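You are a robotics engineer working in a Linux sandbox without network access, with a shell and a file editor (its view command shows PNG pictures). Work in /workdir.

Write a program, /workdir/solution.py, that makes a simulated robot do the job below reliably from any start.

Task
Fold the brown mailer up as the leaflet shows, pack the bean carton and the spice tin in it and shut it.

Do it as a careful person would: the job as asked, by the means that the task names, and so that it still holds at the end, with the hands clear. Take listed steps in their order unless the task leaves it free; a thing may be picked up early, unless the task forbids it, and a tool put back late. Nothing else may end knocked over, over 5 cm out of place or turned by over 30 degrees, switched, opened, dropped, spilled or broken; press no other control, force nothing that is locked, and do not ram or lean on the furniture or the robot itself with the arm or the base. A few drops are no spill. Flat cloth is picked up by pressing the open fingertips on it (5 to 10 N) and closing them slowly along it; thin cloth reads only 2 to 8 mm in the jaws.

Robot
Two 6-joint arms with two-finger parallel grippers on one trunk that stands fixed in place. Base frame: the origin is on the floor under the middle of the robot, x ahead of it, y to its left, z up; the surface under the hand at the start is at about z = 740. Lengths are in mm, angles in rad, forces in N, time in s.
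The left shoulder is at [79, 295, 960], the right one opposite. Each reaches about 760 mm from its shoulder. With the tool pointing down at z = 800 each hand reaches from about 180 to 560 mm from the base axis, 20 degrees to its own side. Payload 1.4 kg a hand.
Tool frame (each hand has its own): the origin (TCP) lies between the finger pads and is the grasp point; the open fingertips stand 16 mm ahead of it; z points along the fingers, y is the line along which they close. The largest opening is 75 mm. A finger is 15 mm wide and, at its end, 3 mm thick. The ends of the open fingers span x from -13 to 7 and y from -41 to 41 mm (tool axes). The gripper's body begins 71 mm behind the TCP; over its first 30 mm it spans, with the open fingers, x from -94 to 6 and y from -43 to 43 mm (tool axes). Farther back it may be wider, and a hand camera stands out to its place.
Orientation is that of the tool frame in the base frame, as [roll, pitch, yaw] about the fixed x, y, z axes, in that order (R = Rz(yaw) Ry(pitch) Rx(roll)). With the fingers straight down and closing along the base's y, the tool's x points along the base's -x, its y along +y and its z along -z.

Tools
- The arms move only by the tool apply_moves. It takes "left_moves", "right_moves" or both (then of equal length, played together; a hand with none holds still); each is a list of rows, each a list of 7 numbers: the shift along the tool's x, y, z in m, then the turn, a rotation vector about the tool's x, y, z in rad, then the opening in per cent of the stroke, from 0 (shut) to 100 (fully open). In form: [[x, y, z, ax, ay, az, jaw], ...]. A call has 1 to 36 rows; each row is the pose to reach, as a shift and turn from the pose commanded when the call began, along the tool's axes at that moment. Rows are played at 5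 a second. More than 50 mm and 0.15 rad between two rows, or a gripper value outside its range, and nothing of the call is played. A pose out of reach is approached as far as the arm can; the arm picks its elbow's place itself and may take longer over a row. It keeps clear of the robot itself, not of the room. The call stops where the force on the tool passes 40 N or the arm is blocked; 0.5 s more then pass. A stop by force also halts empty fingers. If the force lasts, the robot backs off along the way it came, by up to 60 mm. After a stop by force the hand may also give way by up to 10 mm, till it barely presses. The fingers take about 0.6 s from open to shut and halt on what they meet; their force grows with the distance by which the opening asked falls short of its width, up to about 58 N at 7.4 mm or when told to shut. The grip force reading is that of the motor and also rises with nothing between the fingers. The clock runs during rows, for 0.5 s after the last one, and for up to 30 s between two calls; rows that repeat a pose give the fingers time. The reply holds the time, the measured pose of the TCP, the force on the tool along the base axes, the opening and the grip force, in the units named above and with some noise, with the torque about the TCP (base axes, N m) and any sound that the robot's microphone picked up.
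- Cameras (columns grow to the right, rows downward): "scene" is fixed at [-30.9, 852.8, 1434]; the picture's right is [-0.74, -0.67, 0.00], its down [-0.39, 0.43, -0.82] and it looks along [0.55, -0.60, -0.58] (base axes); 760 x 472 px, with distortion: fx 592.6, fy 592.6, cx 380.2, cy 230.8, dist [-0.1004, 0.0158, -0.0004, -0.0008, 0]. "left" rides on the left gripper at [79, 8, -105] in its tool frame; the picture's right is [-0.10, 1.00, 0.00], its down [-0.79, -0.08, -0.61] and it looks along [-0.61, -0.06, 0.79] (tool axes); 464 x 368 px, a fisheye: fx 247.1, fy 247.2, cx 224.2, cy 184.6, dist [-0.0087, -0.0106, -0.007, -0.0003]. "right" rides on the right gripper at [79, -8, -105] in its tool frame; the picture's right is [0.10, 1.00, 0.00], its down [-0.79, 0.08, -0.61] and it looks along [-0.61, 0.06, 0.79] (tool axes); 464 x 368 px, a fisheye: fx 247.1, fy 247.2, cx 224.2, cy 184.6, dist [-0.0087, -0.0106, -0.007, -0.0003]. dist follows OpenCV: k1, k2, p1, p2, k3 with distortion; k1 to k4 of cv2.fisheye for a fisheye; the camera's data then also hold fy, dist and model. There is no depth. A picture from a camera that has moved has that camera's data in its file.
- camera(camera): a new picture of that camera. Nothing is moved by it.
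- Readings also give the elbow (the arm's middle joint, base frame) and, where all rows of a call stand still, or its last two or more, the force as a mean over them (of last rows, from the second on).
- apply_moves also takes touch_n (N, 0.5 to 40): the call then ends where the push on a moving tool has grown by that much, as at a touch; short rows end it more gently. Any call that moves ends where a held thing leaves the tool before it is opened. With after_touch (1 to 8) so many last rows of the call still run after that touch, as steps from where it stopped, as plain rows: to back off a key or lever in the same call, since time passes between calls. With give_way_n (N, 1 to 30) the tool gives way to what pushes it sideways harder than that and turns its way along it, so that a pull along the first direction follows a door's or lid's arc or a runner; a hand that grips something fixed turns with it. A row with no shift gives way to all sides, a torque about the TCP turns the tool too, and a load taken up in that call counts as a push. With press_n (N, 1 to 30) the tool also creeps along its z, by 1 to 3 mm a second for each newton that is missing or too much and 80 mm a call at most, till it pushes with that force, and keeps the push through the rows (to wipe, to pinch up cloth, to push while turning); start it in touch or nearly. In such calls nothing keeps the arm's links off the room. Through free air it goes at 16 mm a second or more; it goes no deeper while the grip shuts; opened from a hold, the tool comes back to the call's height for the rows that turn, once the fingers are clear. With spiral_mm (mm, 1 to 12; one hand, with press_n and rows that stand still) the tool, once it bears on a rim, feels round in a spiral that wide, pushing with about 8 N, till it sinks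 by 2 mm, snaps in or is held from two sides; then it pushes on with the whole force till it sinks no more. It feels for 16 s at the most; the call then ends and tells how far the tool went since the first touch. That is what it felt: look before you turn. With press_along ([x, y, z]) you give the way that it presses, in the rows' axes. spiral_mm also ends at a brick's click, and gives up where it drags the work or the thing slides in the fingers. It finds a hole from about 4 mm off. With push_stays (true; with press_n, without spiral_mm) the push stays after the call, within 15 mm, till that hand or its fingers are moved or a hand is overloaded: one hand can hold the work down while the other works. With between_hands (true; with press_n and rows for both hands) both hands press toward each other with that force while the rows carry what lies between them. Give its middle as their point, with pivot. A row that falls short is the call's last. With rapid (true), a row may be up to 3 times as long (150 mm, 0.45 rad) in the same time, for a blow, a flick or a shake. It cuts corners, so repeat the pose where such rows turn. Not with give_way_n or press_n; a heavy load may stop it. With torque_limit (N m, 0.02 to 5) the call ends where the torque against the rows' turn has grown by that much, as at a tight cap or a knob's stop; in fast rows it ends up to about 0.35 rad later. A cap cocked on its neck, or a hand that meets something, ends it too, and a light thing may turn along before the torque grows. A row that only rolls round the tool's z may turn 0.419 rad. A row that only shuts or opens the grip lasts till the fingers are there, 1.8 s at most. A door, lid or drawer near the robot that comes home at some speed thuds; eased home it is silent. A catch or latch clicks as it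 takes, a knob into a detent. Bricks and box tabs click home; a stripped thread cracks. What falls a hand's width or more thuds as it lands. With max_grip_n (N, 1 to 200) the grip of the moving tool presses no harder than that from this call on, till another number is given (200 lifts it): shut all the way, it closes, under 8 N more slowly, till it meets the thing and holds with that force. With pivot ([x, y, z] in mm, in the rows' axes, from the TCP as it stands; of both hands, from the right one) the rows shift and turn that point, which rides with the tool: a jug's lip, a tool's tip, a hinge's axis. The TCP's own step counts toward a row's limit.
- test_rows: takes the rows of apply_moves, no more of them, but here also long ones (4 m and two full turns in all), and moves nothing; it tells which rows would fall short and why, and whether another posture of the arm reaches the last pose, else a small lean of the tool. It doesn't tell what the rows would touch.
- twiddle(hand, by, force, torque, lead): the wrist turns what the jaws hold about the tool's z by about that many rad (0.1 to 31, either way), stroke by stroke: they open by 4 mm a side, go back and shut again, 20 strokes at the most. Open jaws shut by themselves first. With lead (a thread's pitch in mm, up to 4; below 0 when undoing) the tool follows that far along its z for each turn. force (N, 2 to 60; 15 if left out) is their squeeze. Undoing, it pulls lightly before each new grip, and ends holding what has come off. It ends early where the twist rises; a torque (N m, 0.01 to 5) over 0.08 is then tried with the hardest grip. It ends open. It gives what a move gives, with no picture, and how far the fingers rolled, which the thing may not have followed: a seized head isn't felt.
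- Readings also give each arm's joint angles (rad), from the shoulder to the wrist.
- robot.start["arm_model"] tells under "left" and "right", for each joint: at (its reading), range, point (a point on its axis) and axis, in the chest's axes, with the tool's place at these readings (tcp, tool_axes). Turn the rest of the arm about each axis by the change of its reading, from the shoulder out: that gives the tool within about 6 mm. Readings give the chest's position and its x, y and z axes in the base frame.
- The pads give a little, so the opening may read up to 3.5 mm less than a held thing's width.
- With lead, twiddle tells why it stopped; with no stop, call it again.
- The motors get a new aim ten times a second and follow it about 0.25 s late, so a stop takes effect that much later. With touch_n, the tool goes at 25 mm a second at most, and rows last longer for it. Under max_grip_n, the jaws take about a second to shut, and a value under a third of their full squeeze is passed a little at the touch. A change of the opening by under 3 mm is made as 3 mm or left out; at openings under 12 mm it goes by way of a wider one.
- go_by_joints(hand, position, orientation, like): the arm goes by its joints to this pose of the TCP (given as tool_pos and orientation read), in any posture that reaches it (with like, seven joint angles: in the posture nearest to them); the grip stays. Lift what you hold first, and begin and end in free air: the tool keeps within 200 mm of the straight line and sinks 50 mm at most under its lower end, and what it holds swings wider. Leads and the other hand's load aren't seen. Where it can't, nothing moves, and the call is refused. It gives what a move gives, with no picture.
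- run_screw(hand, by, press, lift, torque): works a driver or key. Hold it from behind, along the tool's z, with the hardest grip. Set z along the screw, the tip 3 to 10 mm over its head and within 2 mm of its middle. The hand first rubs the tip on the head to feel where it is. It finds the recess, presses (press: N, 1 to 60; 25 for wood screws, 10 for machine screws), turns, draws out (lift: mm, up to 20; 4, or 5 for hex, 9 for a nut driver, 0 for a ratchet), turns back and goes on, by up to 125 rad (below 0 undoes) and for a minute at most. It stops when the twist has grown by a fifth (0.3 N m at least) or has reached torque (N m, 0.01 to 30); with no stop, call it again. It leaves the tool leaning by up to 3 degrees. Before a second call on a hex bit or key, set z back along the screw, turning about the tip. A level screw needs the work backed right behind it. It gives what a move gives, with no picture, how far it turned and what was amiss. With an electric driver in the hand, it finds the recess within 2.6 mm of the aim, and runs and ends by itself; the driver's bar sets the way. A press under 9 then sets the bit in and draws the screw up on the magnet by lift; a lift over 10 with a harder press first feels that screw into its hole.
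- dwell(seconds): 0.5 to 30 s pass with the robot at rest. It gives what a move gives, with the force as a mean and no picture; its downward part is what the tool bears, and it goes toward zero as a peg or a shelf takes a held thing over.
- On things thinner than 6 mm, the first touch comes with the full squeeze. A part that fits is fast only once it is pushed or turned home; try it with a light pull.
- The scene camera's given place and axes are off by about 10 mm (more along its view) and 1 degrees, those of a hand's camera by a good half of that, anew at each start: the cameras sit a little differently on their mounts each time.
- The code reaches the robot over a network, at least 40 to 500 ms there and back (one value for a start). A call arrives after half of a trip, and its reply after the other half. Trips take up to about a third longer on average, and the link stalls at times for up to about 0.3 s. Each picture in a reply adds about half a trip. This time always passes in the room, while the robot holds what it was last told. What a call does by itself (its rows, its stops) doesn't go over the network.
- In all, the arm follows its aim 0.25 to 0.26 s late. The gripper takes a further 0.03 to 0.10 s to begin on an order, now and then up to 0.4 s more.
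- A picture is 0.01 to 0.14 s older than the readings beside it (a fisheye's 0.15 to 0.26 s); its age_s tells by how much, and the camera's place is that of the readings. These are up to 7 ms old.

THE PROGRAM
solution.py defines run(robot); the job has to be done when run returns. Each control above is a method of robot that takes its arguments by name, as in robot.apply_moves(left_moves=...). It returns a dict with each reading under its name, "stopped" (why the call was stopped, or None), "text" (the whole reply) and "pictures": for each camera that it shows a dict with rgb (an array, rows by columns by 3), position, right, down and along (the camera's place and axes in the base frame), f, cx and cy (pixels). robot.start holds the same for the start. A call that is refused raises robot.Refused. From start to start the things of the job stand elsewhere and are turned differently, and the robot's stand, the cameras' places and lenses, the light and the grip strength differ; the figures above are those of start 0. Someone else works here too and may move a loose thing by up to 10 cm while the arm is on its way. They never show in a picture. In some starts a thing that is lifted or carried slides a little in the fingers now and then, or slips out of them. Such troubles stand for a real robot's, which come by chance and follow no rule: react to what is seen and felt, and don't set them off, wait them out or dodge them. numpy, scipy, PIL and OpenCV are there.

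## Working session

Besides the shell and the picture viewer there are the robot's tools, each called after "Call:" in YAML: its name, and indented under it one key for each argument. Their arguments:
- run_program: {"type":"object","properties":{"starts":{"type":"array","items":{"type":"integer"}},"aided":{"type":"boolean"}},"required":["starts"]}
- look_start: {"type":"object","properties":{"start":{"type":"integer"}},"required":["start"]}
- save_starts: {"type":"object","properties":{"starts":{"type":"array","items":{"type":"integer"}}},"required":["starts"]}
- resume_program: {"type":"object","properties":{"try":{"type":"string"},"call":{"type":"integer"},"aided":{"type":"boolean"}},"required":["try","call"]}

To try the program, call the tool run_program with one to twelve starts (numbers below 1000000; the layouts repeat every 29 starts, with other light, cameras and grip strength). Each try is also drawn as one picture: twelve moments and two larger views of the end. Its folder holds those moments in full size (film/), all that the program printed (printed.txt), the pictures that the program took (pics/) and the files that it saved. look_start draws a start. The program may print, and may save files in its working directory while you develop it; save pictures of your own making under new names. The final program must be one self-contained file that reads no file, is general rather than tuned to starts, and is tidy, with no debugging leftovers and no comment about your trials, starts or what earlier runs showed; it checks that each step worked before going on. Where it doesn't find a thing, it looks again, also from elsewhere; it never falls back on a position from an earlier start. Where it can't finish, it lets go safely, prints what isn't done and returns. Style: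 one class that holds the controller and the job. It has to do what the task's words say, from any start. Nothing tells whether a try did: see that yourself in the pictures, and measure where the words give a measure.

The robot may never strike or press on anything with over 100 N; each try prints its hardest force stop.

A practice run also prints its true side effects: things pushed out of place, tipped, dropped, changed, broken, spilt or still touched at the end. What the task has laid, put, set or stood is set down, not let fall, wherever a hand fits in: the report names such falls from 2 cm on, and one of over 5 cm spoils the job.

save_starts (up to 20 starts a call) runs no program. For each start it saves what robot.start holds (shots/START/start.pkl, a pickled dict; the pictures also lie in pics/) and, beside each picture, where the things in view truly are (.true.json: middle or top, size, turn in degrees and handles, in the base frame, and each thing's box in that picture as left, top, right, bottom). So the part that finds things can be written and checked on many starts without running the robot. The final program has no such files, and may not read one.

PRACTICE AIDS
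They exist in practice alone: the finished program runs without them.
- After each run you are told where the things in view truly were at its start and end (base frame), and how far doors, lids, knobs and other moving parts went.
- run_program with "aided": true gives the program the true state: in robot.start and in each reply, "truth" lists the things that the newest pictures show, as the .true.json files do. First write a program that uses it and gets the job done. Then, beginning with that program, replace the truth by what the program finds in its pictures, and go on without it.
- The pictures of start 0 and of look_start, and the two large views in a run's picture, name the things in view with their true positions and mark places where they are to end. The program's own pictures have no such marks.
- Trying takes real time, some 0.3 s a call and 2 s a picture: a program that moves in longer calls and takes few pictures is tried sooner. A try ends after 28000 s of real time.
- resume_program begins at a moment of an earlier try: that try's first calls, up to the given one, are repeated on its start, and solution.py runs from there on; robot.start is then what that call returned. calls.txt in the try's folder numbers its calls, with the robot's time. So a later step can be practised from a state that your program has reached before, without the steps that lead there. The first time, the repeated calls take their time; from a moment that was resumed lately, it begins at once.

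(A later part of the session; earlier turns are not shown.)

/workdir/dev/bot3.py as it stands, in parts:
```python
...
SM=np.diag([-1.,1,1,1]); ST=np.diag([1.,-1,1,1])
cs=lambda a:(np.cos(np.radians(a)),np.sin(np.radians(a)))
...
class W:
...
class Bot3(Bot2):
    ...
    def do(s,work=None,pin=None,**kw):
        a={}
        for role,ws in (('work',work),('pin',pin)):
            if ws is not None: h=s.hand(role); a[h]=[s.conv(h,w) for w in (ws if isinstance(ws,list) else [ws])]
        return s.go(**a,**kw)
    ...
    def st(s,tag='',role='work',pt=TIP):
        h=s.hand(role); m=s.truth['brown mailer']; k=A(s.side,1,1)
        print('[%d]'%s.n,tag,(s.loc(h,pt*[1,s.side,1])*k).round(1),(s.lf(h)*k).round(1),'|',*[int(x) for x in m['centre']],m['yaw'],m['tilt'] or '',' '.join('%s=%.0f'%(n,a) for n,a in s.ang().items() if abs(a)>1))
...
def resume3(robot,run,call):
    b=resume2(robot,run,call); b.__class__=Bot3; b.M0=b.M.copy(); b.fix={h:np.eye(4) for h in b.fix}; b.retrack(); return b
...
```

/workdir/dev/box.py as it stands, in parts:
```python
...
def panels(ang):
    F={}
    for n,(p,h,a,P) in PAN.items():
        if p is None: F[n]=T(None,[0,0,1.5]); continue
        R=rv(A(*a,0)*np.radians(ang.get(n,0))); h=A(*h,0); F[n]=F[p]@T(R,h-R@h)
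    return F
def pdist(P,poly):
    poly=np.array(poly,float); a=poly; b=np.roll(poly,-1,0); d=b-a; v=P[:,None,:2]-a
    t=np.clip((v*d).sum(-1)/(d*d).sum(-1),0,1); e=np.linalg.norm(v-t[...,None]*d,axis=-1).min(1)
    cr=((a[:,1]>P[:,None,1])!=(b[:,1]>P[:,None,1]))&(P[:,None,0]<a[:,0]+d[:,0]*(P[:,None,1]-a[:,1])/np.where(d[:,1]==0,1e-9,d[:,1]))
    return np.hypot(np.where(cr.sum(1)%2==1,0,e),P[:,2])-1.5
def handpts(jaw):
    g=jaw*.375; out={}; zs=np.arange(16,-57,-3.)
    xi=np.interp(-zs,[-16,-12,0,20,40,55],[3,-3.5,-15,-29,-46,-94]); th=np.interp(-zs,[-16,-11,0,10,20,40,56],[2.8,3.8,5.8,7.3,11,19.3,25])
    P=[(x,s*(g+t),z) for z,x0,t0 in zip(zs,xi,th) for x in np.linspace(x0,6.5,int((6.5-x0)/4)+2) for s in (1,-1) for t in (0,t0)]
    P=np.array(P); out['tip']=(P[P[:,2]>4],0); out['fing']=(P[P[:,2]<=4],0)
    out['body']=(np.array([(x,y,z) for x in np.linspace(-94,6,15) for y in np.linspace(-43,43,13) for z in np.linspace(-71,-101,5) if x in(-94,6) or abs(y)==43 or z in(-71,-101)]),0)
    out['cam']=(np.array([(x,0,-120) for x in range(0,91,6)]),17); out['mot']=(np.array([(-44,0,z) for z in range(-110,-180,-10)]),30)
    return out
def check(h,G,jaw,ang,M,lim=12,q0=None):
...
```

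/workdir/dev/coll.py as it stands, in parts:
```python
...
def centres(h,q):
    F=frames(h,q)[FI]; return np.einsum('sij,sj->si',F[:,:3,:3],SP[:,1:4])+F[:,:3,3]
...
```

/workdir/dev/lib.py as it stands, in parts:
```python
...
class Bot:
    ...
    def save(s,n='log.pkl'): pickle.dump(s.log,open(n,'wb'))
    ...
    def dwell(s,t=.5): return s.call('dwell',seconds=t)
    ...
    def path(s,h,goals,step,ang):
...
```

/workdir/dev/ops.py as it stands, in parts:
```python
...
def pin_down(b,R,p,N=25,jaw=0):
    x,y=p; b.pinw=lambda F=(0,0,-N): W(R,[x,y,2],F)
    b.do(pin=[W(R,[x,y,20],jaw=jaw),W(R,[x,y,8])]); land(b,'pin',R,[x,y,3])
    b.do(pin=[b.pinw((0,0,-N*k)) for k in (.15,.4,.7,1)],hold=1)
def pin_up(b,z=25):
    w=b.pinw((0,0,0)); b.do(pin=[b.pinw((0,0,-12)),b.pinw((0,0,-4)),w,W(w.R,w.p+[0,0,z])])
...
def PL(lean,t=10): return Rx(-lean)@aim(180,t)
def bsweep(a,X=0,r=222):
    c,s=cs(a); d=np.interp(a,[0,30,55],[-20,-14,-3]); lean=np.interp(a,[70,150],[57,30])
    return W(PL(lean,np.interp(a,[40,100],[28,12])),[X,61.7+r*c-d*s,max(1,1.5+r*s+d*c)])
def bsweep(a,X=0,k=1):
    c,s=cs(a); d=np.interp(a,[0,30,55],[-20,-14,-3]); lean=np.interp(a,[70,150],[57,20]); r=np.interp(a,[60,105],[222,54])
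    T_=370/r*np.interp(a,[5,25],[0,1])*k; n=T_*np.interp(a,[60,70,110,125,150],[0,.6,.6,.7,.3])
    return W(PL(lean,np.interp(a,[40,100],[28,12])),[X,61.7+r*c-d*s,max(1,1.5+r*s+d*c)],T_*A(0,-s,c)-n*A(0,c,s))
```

Call:
resume_program:
  try: "059_start12"
  call: 91
  aided: true

```text
start 12: the program ran to its end; ended at 194 s after 19 calls; force stops 0; side effects: none; picture: runs/060_start12/film.png
truly, at the start (base frame, mm): brown mailer middle [376.0, -12.0, 741.0], turned -94.0 degrees; bean carton middle [499.0, 350.0, 751.0], turned -21.0 degrees; brown mailer inside top [380.0, -13.0, 743.0], turned -94.0 degrees; spice tin middle [559.0, -252.0, 749.0], turned -167.0 degrees; brown mailer right inner wall middle [361.0, -223.0, 741.0], turned to 0.0 degrees (shut 90.0, open 0.0); brown mailer right wall top middle [364.0, -187.0, 741.0], turned to 0.0 degrees (shut 90.0, open 0.0); brown mailer right outer wall middle [367.0, -149.0, 741.0], turned to 0.0 degrees (shut 90.0, open 0.0); brown mailer right front ear middle [273.0, -133.0, 741.0], turned to -0.0 degrees (shut 90.0, open 0.0); brown mailer left inner wall middle [391.0, 199.0, 741.0], turned to 0.0 degrees (shut 90.0, open 0.0); brown mailer right back ear middle [461.0, -146.0, 741.0], turned to 0.0 degrees (shut 90.0, open 0.0); brown mailer left wall top middle [388.0, 162.0, 741.0], turned to 0.0 degrees (shut 90.0, open 0.0); brown mailer left front ear middle [291.0, 122.0, 741.0], turned to -0.0 degrees (shut 90.0, open 0.0)
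truly, at the end (base frame, mm): brown mailer middle [351.0, 57.0, 741.0], turned -163.0 degrees; bean carton middle [499.0, 350.0, 751.0], turned -21.0 degrees; brown mailer inside top [353.0, 54.0, 743.0], turned -163.0 degrees; spice tin middle [397.0, -539.0, 749.0], turned 160.0 degrees; brown mailer front wall middle [324.0, 149.0, 742.0], turned to 0.2 degrees (shut 90.0, open 0.0); brown mailer lid middle [390.0, -70.0, 847.0], turned to 7.2 degrees (shut 90.0, open 0.0); brown mailer left front ear middle [446.0, 184.0, 742.0], turned to 0.0 degrees (shut 90.0, open 0.0); brown mailer tuck flap middle [403.0, -113.0, 926.0], turned to 1.2 degrees (shut 90.0, open 0.0); brown mailer right lid wing middle [277.0, -104.0, 848.0], turned to 0.4 degrees (shut 90.0, open 0.0); brown mailer right front ear middle [202.0, 111.0, 742.0], turned to 0.1 degrees (shut 90.0, open 0.0); brown mailer left outer wall middle [483.0, 97.0, 742.0], turned to 0.0 degrees (shut 90.0, open 0.0); brown mailer back wall middle [375.0, -21.0, 769.0], turned to 52.7 degrees (shut 90.0, open 0.0); brown mailer left lid wing middle [502.0, -36.0, 848.0], turned to 0.0 degrees (shut 90.0, open 0.0); brown mailer left wall top middle [519.0, 108.0, 742.0], turned to 0.0 degrees (shut 90.0, open 0.0); brown mailer right back ear middle [253.0, -57.0, 768.0], turned to 0.1 degrees (shut 90.0, open 0.0); brown mailer right outer wall middle [220.0, 18.0, 741.0], turned to -0.0 degrees (shut 90.0, open 0.0)
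truly, parts that move: brown mailer right inner wall turns from 90 (shut) to 0 (open) degrees: 0 at the start, 0 to 0 on the way, 0 at the end; brown mailer right wall top turns from 90 (shut) to 0 (open) degrees: 0 at the start, 0 to 0 on the way, 0 at the end; brown mailer right outer wall turns from 90 (shut) to 0 (open) degrees: 0 at the start, 0 to 0 on the way, -0 at the end; brown mailer right front ear turns from 90 (shut) to 0 (open) degrees: -0 at the start, -0 to 0.1 on the way, 0.1 at the end; brown mailer left inner wall turns from 90 (shut) to 0 (open) degrees: 0 at the start, 0 to 0 on the way, 0 at the end; brown mailer right back ear turns from 90 (shut) to 0 (open) degrees: 0 at the start, 0 to 0.1 on the way, 0.1 at the end; brown mailer left wall top turns from 90 (shut) to 0 (open) degrees: 0 at the start, 0 to 0 on the way, 0 at the end; brown mailer left front ear turns from 90 (shut) to 0 (open) degrees: -0 at the start, -0 to -0 on the way, 0 at the end
   touch right 5.0 gap 0.1/5.4 f 0.9/5.3 fix 2.6
[98] in [  0.4 289.4   0.1] [2.3 8.1 1.7] | 377 -39 741 -169.0  lid=6
[99] 30 [ -1.9 261.2  95.8] [-2.7  3.9 -1.7] | 377 -39 741 -169.0  back=14 lid=18 tuck=4
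[100] 60 [ -1.6 174.3 192.4] [-2.9  3.  -1.4] | 377 -39 741 -169.0  back=46 lid=19 tuck=4
[101] 84 [  3.8  78.6 133.7] [0.4 2.7 1. ] | 377 -39 741 -169.0  back=74 lid=16 tuck=1
[102] 105 [ 6.2 48.6 56.1] [-0.4  2.5  1.7] | 377 -39 741 -169.0  back=102 lid=8 tuck=1
[103] 122 [ 2.8 39.6 41.9] [-1.6  2.5  1.9] | 377 -39 741 -169.0  back=116 lid=8 tuck=1
[104] unpinned [ 2.9 39.8 41.8] [-1.2  0.1 -1. ] | 363 26 742 -168.0  back=62 lid=7 tuck=1
[105] away [ 3.  39.7 41.8] [ 0.1 -0.7 -0.4] | 363 26 742 -167.0  back=62 lid=7 tuck=1
[106] 134 [ 3.9 28.7 37.4] [0.9 1.  0.3] | 357 42 742 -166.0  back=62 lid=7 tuck=1
[107] 142 [ 2.8 22.7 33.7] [2.2 1.  1.6] | 354 52 741 -164.0  back=63 lid=8 tuck=1
[108] 146 [ 2.4 20.4 30.5] [2.8 0.7 0.7] | 352 57 741 -163.0  back=63 lid=8 tuck=1
[109] free [ -2.7 150.8  68. ] [ 0.9 -0.9  0.7] | 351 57 741 -163.0  back=53 lid=7 tuck=1
```

```bash
cd /workdir; cat > tmp/c1.py <<'EOF'
import sys; sys.path.insert(0,'/workdir/dev')
from ops import *
M=T(Rz(-172),[377,-43,740])
def clear(h,G,ang):
    q,e=BX.K[h].ik(M@G)
    if e>.2: return -99,''
    parts={k:(xf(G,P),r) for k,(P,r) in BX.handpts(0).items() if k!='tip'}; C=BX.centres(h,q)
    parts['wrist']=(xf(inv(M),C[3:13]),BX.SP[3:13,4]-3); best=(99,'')
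    F=BX.panels(ang)
    for n in ('lid','tuck','wingR','wingL','back','bearR','bearL'):
        for k,(P,r) in parts.items(): best=min(best,((BX.pdist(xf(inv(F[n]),P),BX.PAN[n][3])-r).min(),k+'-'+n))
    return best
for x,y in ((0,-30),(40,-30),(0,-42)):
  for lean,t in ((55,10),(60,10),(62,0),(60,25),(55,35),(60,-15)):
    w=W(PL(-lean,t),[x,y,3]); G=SM@w.G@ST if 0 else w.G
    top=max([a for a in range(110,156,2) if all(clear('left',G,{'back':c,'lid':5})[0]>4 for c in (a,a-6))] or [0])
    print(x,y,lean,t,top,clear('left',G,{'back':top+2,'lid':5})[1],BX.check('left',G,0,{},M))
EOF
python3 tmp/c1.py | sed 's/tip-base -.//'
```

```text
0 -30 55 10 134 wrist-tuck  | fing-base 2
0 -30 60 10 138 wrist-tuck  | fing-base 1 | body-front 6 | body-table 9
0 -30 62 0 140 wrist-tuck  | fing-base 1 | body-front 3 | body-fearL 3 | body-table 6
0 -30 60 25 136 wrist-tuck  | fing-base 1 | body-front 2 | body-table 5
0 -30 55 35 132 wrist-tuck  | fing-base 1 | body-front 5 | body-table 8
0 -30 60 -15 136 wrist-tuck  | fing-base -1 | fing-front 1 | body-front -1 | fing-fearL 0 | body-fearL -1 | body-table -5
40 -30 55 10 132 wrist-tuck  | fing-base 2
40 -30 60 10 136 wrist-tuck  | fing-base 1 | body-front 6 | body-table 9
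40 -30 62 0 138 wrist-tuck  | fing-base 1 | body-front 3 | body-table 6
40 -30 60 25 136 wrist-tuck  | fing-base 1 | body-front 2 | body-table 5 | J4 lim 8
40 -30 55 35 130 wrist-tuck  | fing-base 1 | body-front 5 | body-fearR 10 | body-table 8 | J4 lim 7
40 -30 60 -15 136 wrist-tuck  | fing-base -1 | fing-front 0 | body-front -1 | body-table -5
0 -42 55 10 138 wrist-tuck  | fing-base 2
0 -42 60 10 142 wrist-tuck  | fing-base 1 | fing-front 4 | body-front 10 | body-table 9
0 -42 62 0 144 wrist-tuck  | fing-base 1 | fing-front 3 | body-front 9 | body-fearL 10 | body-table 6
0 -42 60 25 146 body-tuck  | fing-base 1 | fing-front 4 | body-front 3 | body-table 5
0 -42 55 35 134 wrist-tuck  | fing-base 1 | fing-front 5 | body-front 5 | body-table 8
0 -42 60 -15 140 wrist-tuck  | fing-base -1 | fing-front 1 | body-front -1 | fing-fearL 0 | body-fearL -1 | body-table -5
```

```bash
cd /workdir; cat > solution.py <<'EOF'
import sys; sys.path.insert(0,'/workdir/dev')
from ops import *
def run(robot):
    b=resume3(robot,'060',98); b.fix['right'][2,3]=2.6; b.fix['left'][2,3]=1.0
    Rp=PL(-52); X=0; b.pinw=lambda F=(0,0,-20): W(Rp,[0,-22,2],F)
    pin_up(b,10); Rp=PL(-55); pin_down(b,Rp,(0,-36),N=22)
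    for grp in (np.arange(6,61,4),np.arange(63,106,3),np.arange(110,127,4),(130,134,134),(138,141,141)):
        ws=[bsweep(a) for a in grp]
        b.do(work=ws,pin=[b.pinw(-w.F*[.6,.6,0]-Z*22) for w in ws],step=45); b.st('%d'%grp[-1])
    def back(a,k):
        c,s=cs(a); return W(PL(np.interp(a,[70,150],[57,20]),12),[X,61.7+54*c+3*s,1.5+54*s-3*c],A(0,-s,c)*5*k)
    for a,k in ((120,.6),(105,.4),(90,.2),(75,0),(60,0)):
        b.do(work=[back(a+7,k),back(a,k)],pin=b.pinw((0,0,-18))); b.st('back %d'%a)
    b.do(work=[W(PL(50),[X,150,70])]); b.st('free')
    pin_up(b,20); b.do(pin=[W(Rp,[0,-120,40])]); b.dwell(10); b.st('later')
    b.pic('scene'); b.save()
EOF
```

```text
(no output)
```

Call:
resume_program:
  try: "060_start12"
  call: 98
  aided: true

```text
start 12: the program ran to its end; ended at 219 s after 24 calls; force stops 0; side effects: none; picture: runs/061_start12/film.png
truly, at the start (base frame, mm): brown mailer middle [376.0, -12.0, 741.0], turned -94.0 degrees; bean carton middle [499.0, 350.0, 751.0], turned -21.0 degrees; brown mailer inside top [380.0, -13.0, 743.0], turned -94.0 degrees; spice tin middle [559.0, -252.0, 749.0], turned -167.0 degrees; brown mailer right inner wall middle [361.0, -223.0, 741.0], turned to 0.0 degrees (shut 90.0, open 0.0); brown mailer right wall top middle [364.0, -187.0, 741.0], turned to 0.0 degrees (shut 90.0, open 0.0); brown mailer right outer wall middle [367.0, -149.0, 741.0], turned to 0.0 degrees (shut 90.0, open 0.0); brown mailer right front ear middle [273.0, -133.0, 741.0], turned to -0.0 degrees (shut 90.0, open 0.0); brown mailer left inner wall middle [391.0, 199.0, 741.0], turned to 0.0 degrees (shut 90.0, open 0.0); brown mailer right back ear middle [461.0, -146.0, 741.0],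 turned to 0.0 degrees (shut 90.0, open 0.0); brown mailer left wall top middle [388.0, 162.0, 741.0], turned to 0.0 degrees (shut 90.0, open 0.0); brown mailer left front ear middle [291.0, 122.0, 741.0], turned to -0.0 degrees (shut 90.0, open 0.0)
truly, at the end (base frame, mm): brown mailer middle [377.0, -36.0, 741.0], turned -169.0 degrees; bean carton middle [499.0, 350.0, 751.0], turned -21.0 degrees; brown mailer inside top [377.0, -40.0, 743.0], turned -169.0 degrees; brown mailer front wall middle [359.0, 58.0, 742.0], turned to 0.3 degrees (shut 90.0, open 0.0); brown mailer lid middle [397.0, -144.0, 860.0], turned to 7.3 degrees (shut 90.0, open 0.0); brown mailer back wall middle [391.0, -111.0, 772.0], turned to 64.2 degrees (shut 90.0, open 0.0); brown mailer tuck flap middle [403.0, -171.0, 945.0], turned to 1.4 degrees (shut 90.0, open 0.0); brown mailer left lid wing middle [513.0, -122.0, 860.0], turned to 0.0 degrees (shut 90.0, open 0.0); brown mailer right lid wing middle [282.0, -166.0, 860.0], turned to 0.4 degrees (shut 90.0, open 0.0); brown mailer left front ear middle [484.0, 81.0, 742.0], turned to 0.0 degrees (shut 90.0, open 0.0); brown mailer right front ear middle [234.0, 33.0, 742.0], turned to 0.1 degrees (shut 90.0, open 0.0); brown mailer left back ear middle [516.0, -86.0, 771.0], turned to 0.1 degrees (shut 90.0, open 0.0); brown mailer right back ear middle [266.0, -134.0, 771.0], turned to 0.0 degrees (shut 90.0, open 0.0); brown mailer left outer wall middle [512.0, -10.0, 742.0], turned to 0.0 degrees (shut 90.0, open 0.0); brown mailer right outer wall middle [242.0, -62.0, 741.0], turned to -0.0 degrees (shut 90.0, open 0.0); brown mailer left wall top middle [548.0, -3.0, 742.0], turned to -0.0 degrees (shut 90.0, open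 0.0)
truly, parts that move: brown mailer right inner wall turns from 90 (shut) to 0 (open) degrees: 0 at the start, 0 to 0 on the way, 0 at the end; brown mailer right wall top turns from 90 (shut) to 0 (open) degrees: 0 at the start, 0 to 0 on the way, 0 at the end; brown mailer right outer wall turns from 90 (shut) to 0 (open) degrees: 0 at the start, 0 to 0 on the way, -0 at the end; brown mailer right front ear turns from 90 (shut) to 0 (open) degrees: -0 at the start, -0 to 0.1 on the way, 0.1 at the end; brown mailer left inner wall turns from 90 (shut) to 0 (open) degrees: 0 at the start, 0 to 0 on the way, 0 at the end; brown mailer right back ear turns from 90 (shut) to 0 (open) degrees: 0 at the start, 0 to 0.1 on the way, 0 at the end; brown mailer left wall top turns from 90 (shut) to 0 (open) degrees: 0 at the start, 0 to 0 on the way, -0 at the end; brown mailer left front ear turns from 90 (shut) to 0 (open) degrees: -0 at the start, -0 to -0 on the way, 0 at the end
   touch left 7.0 gap -1.5/6.4 f 1.5/4.7 fix 1.3
[108] 58 [ -1.3 181.8 187.4] [-1.6  3.4 -2.1] | 377 -36 742 -169.0  back=43 lid=19 tuck=4
[109] 105 [ 5.8 47.8 54.3] [0.3 3.3 0.8] | 377 -36 741 -169.0  back=100 lid=8 tuck=1
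[110] 126 [ 4.3 38.8 38.7] [-1.3  3.8  1.5] | 377 -36 741 -169.0  back=115 lid=8 tuck=1
[111] 134 [ 4.6 34.1 36. ] [3.2 3.  3.1] | 377 -36 741 -169.0  back=122 lid=8 tuck=1
[112] 141 [ 4.6 28.1 31.9] [2.8 3.4 3.3] | 377 -36 741 -169.0  back=132 lid=8 tuck=1
[113] back 120 [ 2.2 40.  45.6] [-3.   0.9 -1. ] | 377 -36 741 -169.0  back=111 lid=8 tuck=1
[114] back 105 [ 0.4 51.2 53.1] [0.6 1.3 1.4] | 377 -36 741 -169.0  back=97 lid=8 tuck=1
[115] back 90 [ 0.8 66.6 53. ] [1.2 0.8 0.9] | 377 -36 741 -169.0  back=81 lid=8 tuck=1
[116] back 75 [-1.4 81.2 49.8] [ 2.6 -0.5  0.3] | 377 -36 741 -169.0  back=67 lid=7 tuck=1
[117] back 60 [-2.1 91.5 46.3] [ 1.5 -0.6  2. ] | 377 -36 741 -169.0  back=64 lid=7 tuck=1
[118] free [ -3.5 146.3  69.3] [ 0.2 -0.6 -2.1] | 377 -36 741 -169.0  back=64 lid=7 tuck=1
[121] later [ -0.3 147.1  70.2] [-0.7  0.2 -1.4] | 377 -36 741 -169.0  back=64 lid=7 tuck=1
```

```bash
cd /workdir; ls; ls runs | tail -5; wc -l dev/*.py; cat dev/lib.py
```

```text
dev
pics
runs
shots
solution.py
start0
tmp
057_start12
058_start12
059_start12
060_start12
061_start12
   63 dev/bot2.py
   49 dev/bot3.py
   63 dev/box.py
   56 dev/cal.py
   20 dev/coll.py
  161 dev/lib.py
   15 dev/mont.py
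  173 dev/ops.py
   38 dev/vis.py
  638 total
import numpy as np, pickle, time, cv2
from scipy.spatial.transform import Rotation as Rot
np.set_printoptions(precision=2,suppress=True,linewidth=160)
A=lambda *a: np.array(a,float)
def unit(v): v=np.asarray(v,float); return v/np.linalg.norm(v)
def rv(v): return cv2.Rodrigues(np.asarray(v,float))[0]
def logr(R): return Rot.from_matrix(R).as_rotvec()
def rpy2R(o): return Rot.from_euler('xyz',o).as_matrix()
def R2rpy(R): return Rot.from_matrix(R).as_euler('xyz')
def Rz(d): return rv([0,0,np.radians(d)])
def Rx(d): return rv([np.radians(d),0,0])
def Ry(d): return rv([0,np.radians(d),0])
DOWN=np.diag([-1.,1,-1])
def T(R=None,p=None):
    M=np.eye(4)
    if R is not None: M[:3,:3]=R
    if p is not None: M[:3,3]=p
    return M
inv=np.linalg.inv
def tool(z,x):
    z=unit(z); x=np.asarray(x,float); x=unit(x-z*(x@z)); return np.c_[x,np.cross(z,x),z]
J=[0,1,3,4,5,6]
class Kin:
    def __init__(s,m,chest=(0,0,960)):
        s.at=np.array(m['at'])[J]; s.rng=np.array(m['range'])[J]
        s.pt=np.array(m['point'])[J]+chest; s.ax=np.array([unit(m['axis'][j]) for j in J])
        U,_,V=np.linalg.svd(np.array(m['tool_axes']).T)
        s.T0=T(U@V,np.array(m['tcp'])+chest)
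    def fk(s,q,jac=False,links=False):
        M=np.eye(4); ax=[];pt=[];L=[]
        for i in range(6):
            ax.append(M[:3,:3]@s.ax[i]); pt.append(M[:3,:3]@s.pt[i]+M[:3,3])
            R=rv(s.ax[i]*(q[i]-s.at[i])); M=M@T(R,s.pt[i]-R@s.pt[i])
        M=M@s.T0
        if links: return M,np.array(pt),np.array(ax)
        if not jac: return M
        ax=np.array(ax);pt=np.array(pt)
        return M,np.r_[np.cross(ax,M[:3,3]-pt).T,ax.T]
    def ik(s,G,q=None,n=60):
        if q is None:
            q=A(0,.7,1.4,1.,1.57,0)
            d=G[:2,3]-s.pt[0,:2]; q[0]=np.arctan2(d[1],d[0])*s.ax[0,2]
        q=q.copy(); W=A(1,1,1,200,200,200)
        for i in range(n):
            M,Jm=s.fk(q,True); e=np.r_[G[:3,3]-M[:3,3],logr(G[:3,:3]@M[:3,:3].T)]*W
            if np.linalg.norm(e)<.05: break
            Jm=Jm*W[:,None]
            dq=np.linalg.solve(Jm.T@Jm+25*np.eye(6),Jm.T@e); dq*=min(1,.4/np.abs(dq).max())
            q=np.clip(q+dq,s.rng[:,0],s.rng[:,1])
        return q,np.linalg.norm(e)
def project(pic,Pc):
    Pc=np.asarray(Pc,float); d=pic['dist']
    if pic['model']=='fisheye':
        r=np.hypot(Pc[...,0],Pc[...,1])+1e-9; th=np.arctan2(r,Pc[...,2]); t2=th*th
        k=th*(1+t2*(d[0]+t2*(d[1]+t2*(d[2]+t2*d[3]))))/r
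        return np.stack([pic['f']*k*Pc[...,0]+pic['cx'],pic['fy']*k*Pc[...,1]+pic['cy']],-1)
    x=Pc[...,0]/Pc[...,2];y=Pc[...,1]/Pc[...,2];r2=x*x+y*y;k=1+r2*(d[0]+r2*(d[1]+r2*d[4]))
    return np.stack([pic['f']*(x*k+2*d[2]*x*y+d[3]*(r2+2*x*x))+pic['cx'],pic['fy']*(y*k+d[2]*(r2+2*y*y)+2*d[3]*x*y)+pic['cy']],-1)
def rays(pic,uv):
    uv=np.asarray(uv,float); x=(uv[...,0]-pic['cx'])/pic['f'];y=(uv[...,1]-pic['cy'])/pic['fy'];d=pic['dist']
    if pic['model']=='fisheye':
        td=np.hypot(x,y)+1e-9; th=td.copy()
        for _ in range(8): t2=th*th; th=td/(1+t2*(d[0]+t2*(d[1]+t2*(d[2]+t2*d[3]))))
        return np.stack([np.sin(th)*x/td,np.sin(th)*y/td,np.cos(th)],-1)
    a,b=x.copy(),y.copy()
    for _ in range(8):
        r2=a*a+b*b;k=1+r2*(d[0]+r2*(d[1]+r2*d[4]))
        a,b=(x-2*d[2]*a*b-d[3]*(r2+2*a*a))/k,(y-d[2]*(r2+2*b*b)-2*d[3]*a*b)/k
    v=np.stack([a,b,np.ones_like(a)],-1); return v/np.linalg.norm(v,axis=-1,keepdims=True)
def camT(pic):
    U,_,V=np.linalg.svd(np.c_[pic['right'],pic['down'],pic['along']]); return T(U@V,pic['position'])
def xf(M,P): return np.asarray(P,float)@M[:3,:3].T+M[:3,3]
class Bot:
    def __init__(s,robot):
        s.r=robot; s.last=robot.start; s.log=[]; s.truth={}; s.n=0
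        if 'arm_model' in robot.start: am=robot.start['arm_model']
        else: am=pickle.load(open('/workdir/shots/0/start.pkl','rb'))['arm_model']
        s.kin={h:Kin(am[h]) for h in ('left','right')}
        s.cmd={h:s.pose(h) for h in s.kin}; s.jaw={h:min(100,s.last[h+'_finger_gap']/.75) for h in s.kin}
        s.note(robot.start,'start',{})
    def note(s,r,name,kw):
        for t in r.get('truth',[]) or []: s.truth[t['name'].replace('brown mailer ','')]=t
        if 't' in r: s.last=r
        s.log.append((name,kw,r,{h:s.cmd[h].copy() for h in s.cmd}))
    def call(s,name,**kw):
        r=getattr(s.r,name)(**kw); s.n+=1; s.note(r,name,kw); return r
    def save(s,n='log.pkl'): pickle.dump(s.log,open(n,'wb'))
    def pose(s,h): return T(rpy2R(s.last[h+'_orientation']),s.last[h+'_tool_pos'])
    def q(s,h): return np.array(s.last[h+'_joint angles'])[J]
    def force(s,h): return np.array(s.last.get(h+'_mean force',s.last[h+'_wrist_force']))
    def pic(s,c): return s.call('camera',camera=c)['pictures'][c]
    def dwell(s,t=.5): return s.call('dwell',seconds=t)
    def joint(s,h,G):
        r=s.call('go_by_joints',hand=h,position=list(G[:3,3]),orientation=list(R2rpy(G[:3,:3]))); s.cmd[h]=G.copy(); s.log[-1][3][h]=G.copy(); return r
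    def path(s,h,goals,step,ang):
        out=[];cur=s.cmd[h];j=s.jaw[h]
        for g in goals:
            if isinstance(g,tuple): G,j2=g
            else: G,j2=g,j
            if G is None: G=cur
            w=logr(cur[:3,:3].T@G[:3,:3]); d=G[:3,3]-cur[:3,3]
            n=max(1,int(np.ceil(max(np.linalg.norm(d)/step,np.linalg.norm(w)/ang)-1e-6)))
            for i in range(1,n+1): out.append((T(cur[:3,:3]@rv(w*i/n),cur[:3,3]+d*i/n),j+(j2-j)*i/n))
            cur=G;j=j2
        return out
    def move(s,left=None,right=None,step=30,ang=.14,hold=0,**kw):
        P={h:s.path(h,g if isinstance(g,list) else [g],step,ang) for h,g in (('left',left),('right',right)) if g is not None}
        n=max(len(p) for p in P.values())+hold
        for h in P: P[h]+=[P[h][-1]]*(n-len(P[h]))
        for k in range(0,n,36):
            a={}
            for h in P:
                C=inv(s.cmd[h]); a[h+'_moves']=[[*((C@G)[:3,3]/1000),*logr((C@G)[:3,:3]),float(np.clip(j,0,100))] for G,j in P[h][k:k+36]]
                a[h+'_moves']=[[float(x) for x in r] for r in a[h+'_moves']]
            r=s.call('apply_moves',**a,**kw)
            for h in P:
                seg=P[h][k:k+36]
                if r['stopped']:
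                    pts=[s.cmd[h]]+[G for G,_ in seg]; m=s.pose(h); best=None
                    for a0,b0 in zip(pts,pts[1:]):
                        d=b0[:3,3]-a0[:3,3]; t=np.clip((m[:3,3]-a0[:3,3])@d/max(d@d,1e-9),0,1); p=a0[:3,3]+t*d; e=np.linalg.norm(p-m[:3,3])
                        if best is None or e<best[0]: best=(e,T(a0[:3,:3]@rv(t*logr(a0[:3,:3].T@b0[:3,:3])),p))
                    s.cmd[h]=best[1]
                else: s.cmd[h]=seg[-1][0]
                s.jaw[h]=seg[-1][1]
            s.log[-1]=s.log[-1][:3]+({h:s.cmd[h].copy() for h in s.cmd},)
            extra=[l for l in r['text'].split('\n') if not l.startswith(('t:','left_','right_','chest','left joints','right joints','stops so far'))]
            if extra: print('  [%d]'%s.n,[e[:110] for e in extra])
            if 'out of reach' in r['text']: s.save(); raise RuntimeError(r['text'][r['text'].find('out of reach')-12:][:400])
            if r['stopped']:
                if 'touch_n' not in kw: s.save(); raise RuntimeError(r['stopped'])
                break
        return r
    def by(s,h,d): return T(s.cmd[h][:3,:3],s.cmd[h][:3,3]+d)
    def show(s,tag='',hands=('left','right')):
        o='[%d] %s'%(s.n,tag)
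        for h in hands: o+=' %s p%s e%s F%s'%(h[0],np.round(s.pose(h)[:3,3],1),np.round(s.pose(h)[:3,3]-s.cmd[h][:3,3],1),np.round(s.force(h),1))
        print(o)
    def angles(s):
        m=s.truth.get('brown mailer',{})
        print('   ',m.get('centre'),m.get('yaw'),m.get('tilt'),{''.join(w[0] for w in n.split()):t['now'] for n,t in s.truth.items() if 'now' in t and abs(t['now'])>0.5})
def aim(az,tilt,roll=0):
    """fingers point to azimuth az, tilted from straight down; roll 0: camera side below/behind"""
    return Rz(az)@Ry(-tilt)@DOWN@Rz(roll)
TIP=A(5,0,16)
def at(R,p,pt=TIP): return T(R,np.asarray(p,float)-R@pt)
def boxT(b):
    m=b.truth['brown mailer']; return T(Rz(m['yaw']),[*m['centre'][:2],740])
def tip(b,h,pt=TIP): return xf(b.pose(h),pt)
import glob
def resume(robot,run,call):
    L=pickle.load(open(glob.glob('/workdir/runs/%s*/log.pkl'%run)[0],'rb'))[:call+1]
    assert len(L)==call+1
    b=Bot.__new__(Bot); b.r=robot; b.truth={}; b.n=call; b.log=[]
    b.kin={h:Kin(L[0][2]['arm_model'][h]) for h in ('left','right')}; b.jaw={'left':100,'right':100}
    for n,kw,r,c in L:
        b.cmd=c; b.note(r,n,kw)
        for h in b.jaw:
            if h+'_moves' in kw: b.jaw[h]=kw[h+'_moves'][-1][6]
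    b.cmd={h:c[h].copy() for h in c}
    return b
```

```bash
cd /workdir; cat dev/bot2.py dev/bot3.py
```

```text
from cal import *
Z=A(0,0,1)
class Bot2(Bot):
    def setup(s):
        st=s.log[0][2]
        s.cal={h:Cal(s.kin[h],inv(T(rpy2R(st[h+'_orientation']),st[h+'_tool_pos']))@camT(st['pictures'][h])) for h in s.kin}
        s.fix={h:np.eye(4) for h in s.kin}
    def tocmd(s,h,G):
        G=inv(s.fix[h])@G; q,e=s.kin[h].ik(G,s.q(h))
        if e>1: q,e=s.kin[h].ik(G)
        if e>1: print('   unreachable',h,G[:3,3],round(e,1),q)
        return s.kin[h].fk(q-s.cal[h].dq)@inv(s.kin[h].fk(q))@G
    def true(s,h): return s.fix[h]@s.cal[h].true(s.pose(h),s.q(h))
    def goal(s,h):
        q,e=s.kin[h].ik(s.cmd[h],s.q(h)); return s.fix[h]@s.cal[h].true(s.cmd[h],q)
    def go(s,left=None,right=None,**kw):
        a={}
        for h,g in (('left',left),('right',right)):
            if g is None: continue
            cv=lambda G: None if G is None else s.tocmd(h,s.M@G)
            a[h]=[(cv(x[0]),x[1]) if isinstance(x,tuple) else cv(x) for x in (g if isinstance(g,list) else [g])]
        return s.move(**a,**kw)
    def jump(s,h,G): return s.joint(h,s.tocmd(h,s.M@G))
    def loc(s,h,pt=TIP): return xf(inv(s.M)@s.true(h),pt)
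    def lgoal(s,h): return inv(s.M)@s.goal(h)
    def lby(s,h,d): return T(None,d)@s.lgoal(h)
    def lf(s,h): return s.M[:3,:3].T@s.force(h)
    def cam(s,h,pic): return s.fix[h]@s.cal[h].cam(pic,s.q(h))
    def look(s,h,pt=TIP,fix=False):
        pic=s.pic(h); C,k,e=fit_flat(pic,inv(s.cam(h,pic))@s.M,wins=(12,6,3,3))
        tool=inv(C)@inv(twist(s.cal[h].mx)@s.cal[h].nominal)
        d=xf(tool,pt)-s.loc(h,pt)
        if fix: s.fix[h]=T(None,s.M[:3,:3]@d)@s.fix[h]
        return xf(tool,pt),d,k
    def calibrate(s):
        M=boxT(s); obs={h:[] for h in s.kin}; op={h:[] for h in s.kin}; s.M=np.eye(4)
        for h,sg in (('left',1),('right',-1)):
            home=s.cmd[h].copy()
            for p,az,tl in [((330,100,930),-20,-5),((400,60,860),-90,0),((300,20,850),0,10),((420,100,870),20,-15),((350,30,880),-70,-5)]:
                s.joint(h,T(aim(sg*az,tl),A(*p)*[1,sg,1])); s.move(**{h:(None,100)},hold=2); pic=s.pic(h)
                C,k,e=fit_flat(pic,inv(camT(pic))@M,wins=(36,24,12,6,3,3)); op[h].append(pic)
                if k>120: obs[h].append((pic,s.q(h),C,flat_info(pic,C)))
            s.joint(h,T(aim(0,0),[300,sg*280,900]))
        s.M,r=bundle(s.cal,obs,{h:mount_obs(op[h],s.cal[h].nominal) for h in s.kin},M)
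        for h in s.kin: print(h,len(obs[h]),np.degrees(s.cal[h].dq),s.cal[h].mx)
        print((inv(M)@s.M)[:3,3])
    def note(s,r,name,kw):
        Bot.note(s,r,name,kw)
    def save(s):
        Bot.save(s); pickle.dump((s.cal,s.M,s.fix),open('state.pkl','wb'))
def resume2(robot,run,call):
    b=resume(robot,run,call); b.__class__=Bot2
    b.cal,b.M,b.fix=pickle.load(open(glob.glob('/workdir/runs/%s*/state.pkl'%run)[0],'rb')); return b
def la(az,tilt=0,roll=0):
    """orientation in the box frame; az 90 = fingers lean to the back, camera on the front side"""
    return aim(az,tilt,roll)
KQ=A(300,330,330,16,16,9)
def _push(s,h,G,F,pt=TIP):
    """pose to command so that the point pt of the tool at G pushes with F (box frame)"""
    W=s.M@G; q,e=s.kin[h].ik(W,s.q(h)); M,Jm=s.kin[h].fk(q,True); F=s.M[:3,:3]@np.asarray(F,float)
    tau=Jm.T@np.r_[F,np.cross(W[:3,:3]@pt,F)]/1000
    return inv(s.M)@s.kin[h].fk(q+tau/KQ)@inv(M)@W
Bot2.push=_push
from bot2 import *
import box as BX
SM=np.diag([-1.,1,1,1]); ST=np.diag([1.,-1,1,1])
cs=lambda a:(np.cos(np.radians(a)),np.sin(np.radians(a)))
NAMES={'front wall':'front','back wall':'back','lid':'lid','tuck flap':'tuck'}
for s,S in (('right','R'),('left','L')):
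    for a,c in (('front ear','fear'),('back ear','bear'),('lid wing','wing'),('outer wall','outer'),('wall top','top'),('inner wall','inner')): NAMES[s+' '+a]=c+S
class W:
    def __init__(s,R,p,F=None,jaw=None,pt=TIP): s.R,s.p,s.F,s.jaw,s.pt=R,A(*p),F,jaw,A(*pt); s.G=at(R,p,s.pt)
class Bot3(Bot2):
    side=1
    def hand(s,role): return ('right','left')[(role=='pin')^(s.side<0)]
    def conv(s,h,w):
        G,F,pt=w.G,w.F,w.pt
        if s.side<0: G=SM@G@ST; pt=pt*[1,-1,1]; F=None if F is None else A(*F)*[-1,1,1]
        if F is not None: G=s.push(h,G,F,pt)
        return G if w.jaw is None else (G,w.jaw)
    def do(s,work=None,pin=None,**kw):
        a={}
        for role,ws in (('work',work),('pin',pin)):
            if ws is not None: h=s.hand(role); a[h]=[s.conv(h,w) for w in (ws if isinstance(ws,list) else [ws])]
        return s.go(**a,**kw)
    def hop(s,role,w): h=s.hand(role); G=s.conv(h,w); return s.jump(h,G[0] if isinstance(G,tuple) else G)
    def ang(s): return {NAMES[n]:t['now'] for n,t in s.truth.items() if n in NAMES}
    def tM(s):
        t=s.truth['brown mailer']; return T(Rz(t['yaw']),[*t['centre'][:2],740])
    def retrack(s):
        if not hasattr(s,'off'):
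            t=[t for t in s.log[0][2]['truth'] if t['name']=='brown mailer'][0]; s.off=s.M0@inv(T(Rz(t['yaw']),[*t['centre'][:2],740]))
        s.M=s.off@s.tM()
    def st(s,tag='',role='work',pt=TIP):
        h=s.hand(role); m=s.truth['brown mailer']; k=A(s.side,1,1)
        print('[%d]'%s.n,tag,(s.loc(h,pt*[1,s.side,1])*k).round(1),(s.lf(h)*k).round(1),'|',*[int(x) for x in m['centre']],m['yaw'],m['tilt'] or '',' '.join('%s=%.0f'%(n,a) for n,a in s.ang().items() if abs(a)>1))
    def save(s):
        Bot.save(s); pickle.dump((s.cal,s.M0,s.fix),open('state.pkl','wb'))
def resume3(robot,run,call):
    b=resume2(robot,run,call); b.__class__=Bot3; b.M0=b.M.copy(); b.fix={h:np.eye(4) for h in b.fix}; b.retrack(); return b
def chk(tag,M,ang,work=None,pin=None,side=1):
    o=''
    Gs={}
    for role,w in (('work',work),('pin',pin)):
        if w is None: continue
        h=('right','left')[(role=='pin')^(side<0)]; G=w.G if side>0 else SM@w.G@ST; Gs[h]=G
        a=ang if side>0 else {k[:-1]+{'R':'L','L':'R'}.get(k[-1],k[-1]):v for k,v in ang.items()}
        r=BX.check(h,G,w.jaw or 0,a,M); o+='  %s: %s'%(role,r) if r else ''
    if len(Gs)==2:
        g=BX.gap(Gs['left'],Gs['right'],M,*([pin.jaw or 0,work.jaw or 0][::side]))
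        if g<25: o+='  GAP %d'%g
    print(tag,o)
```

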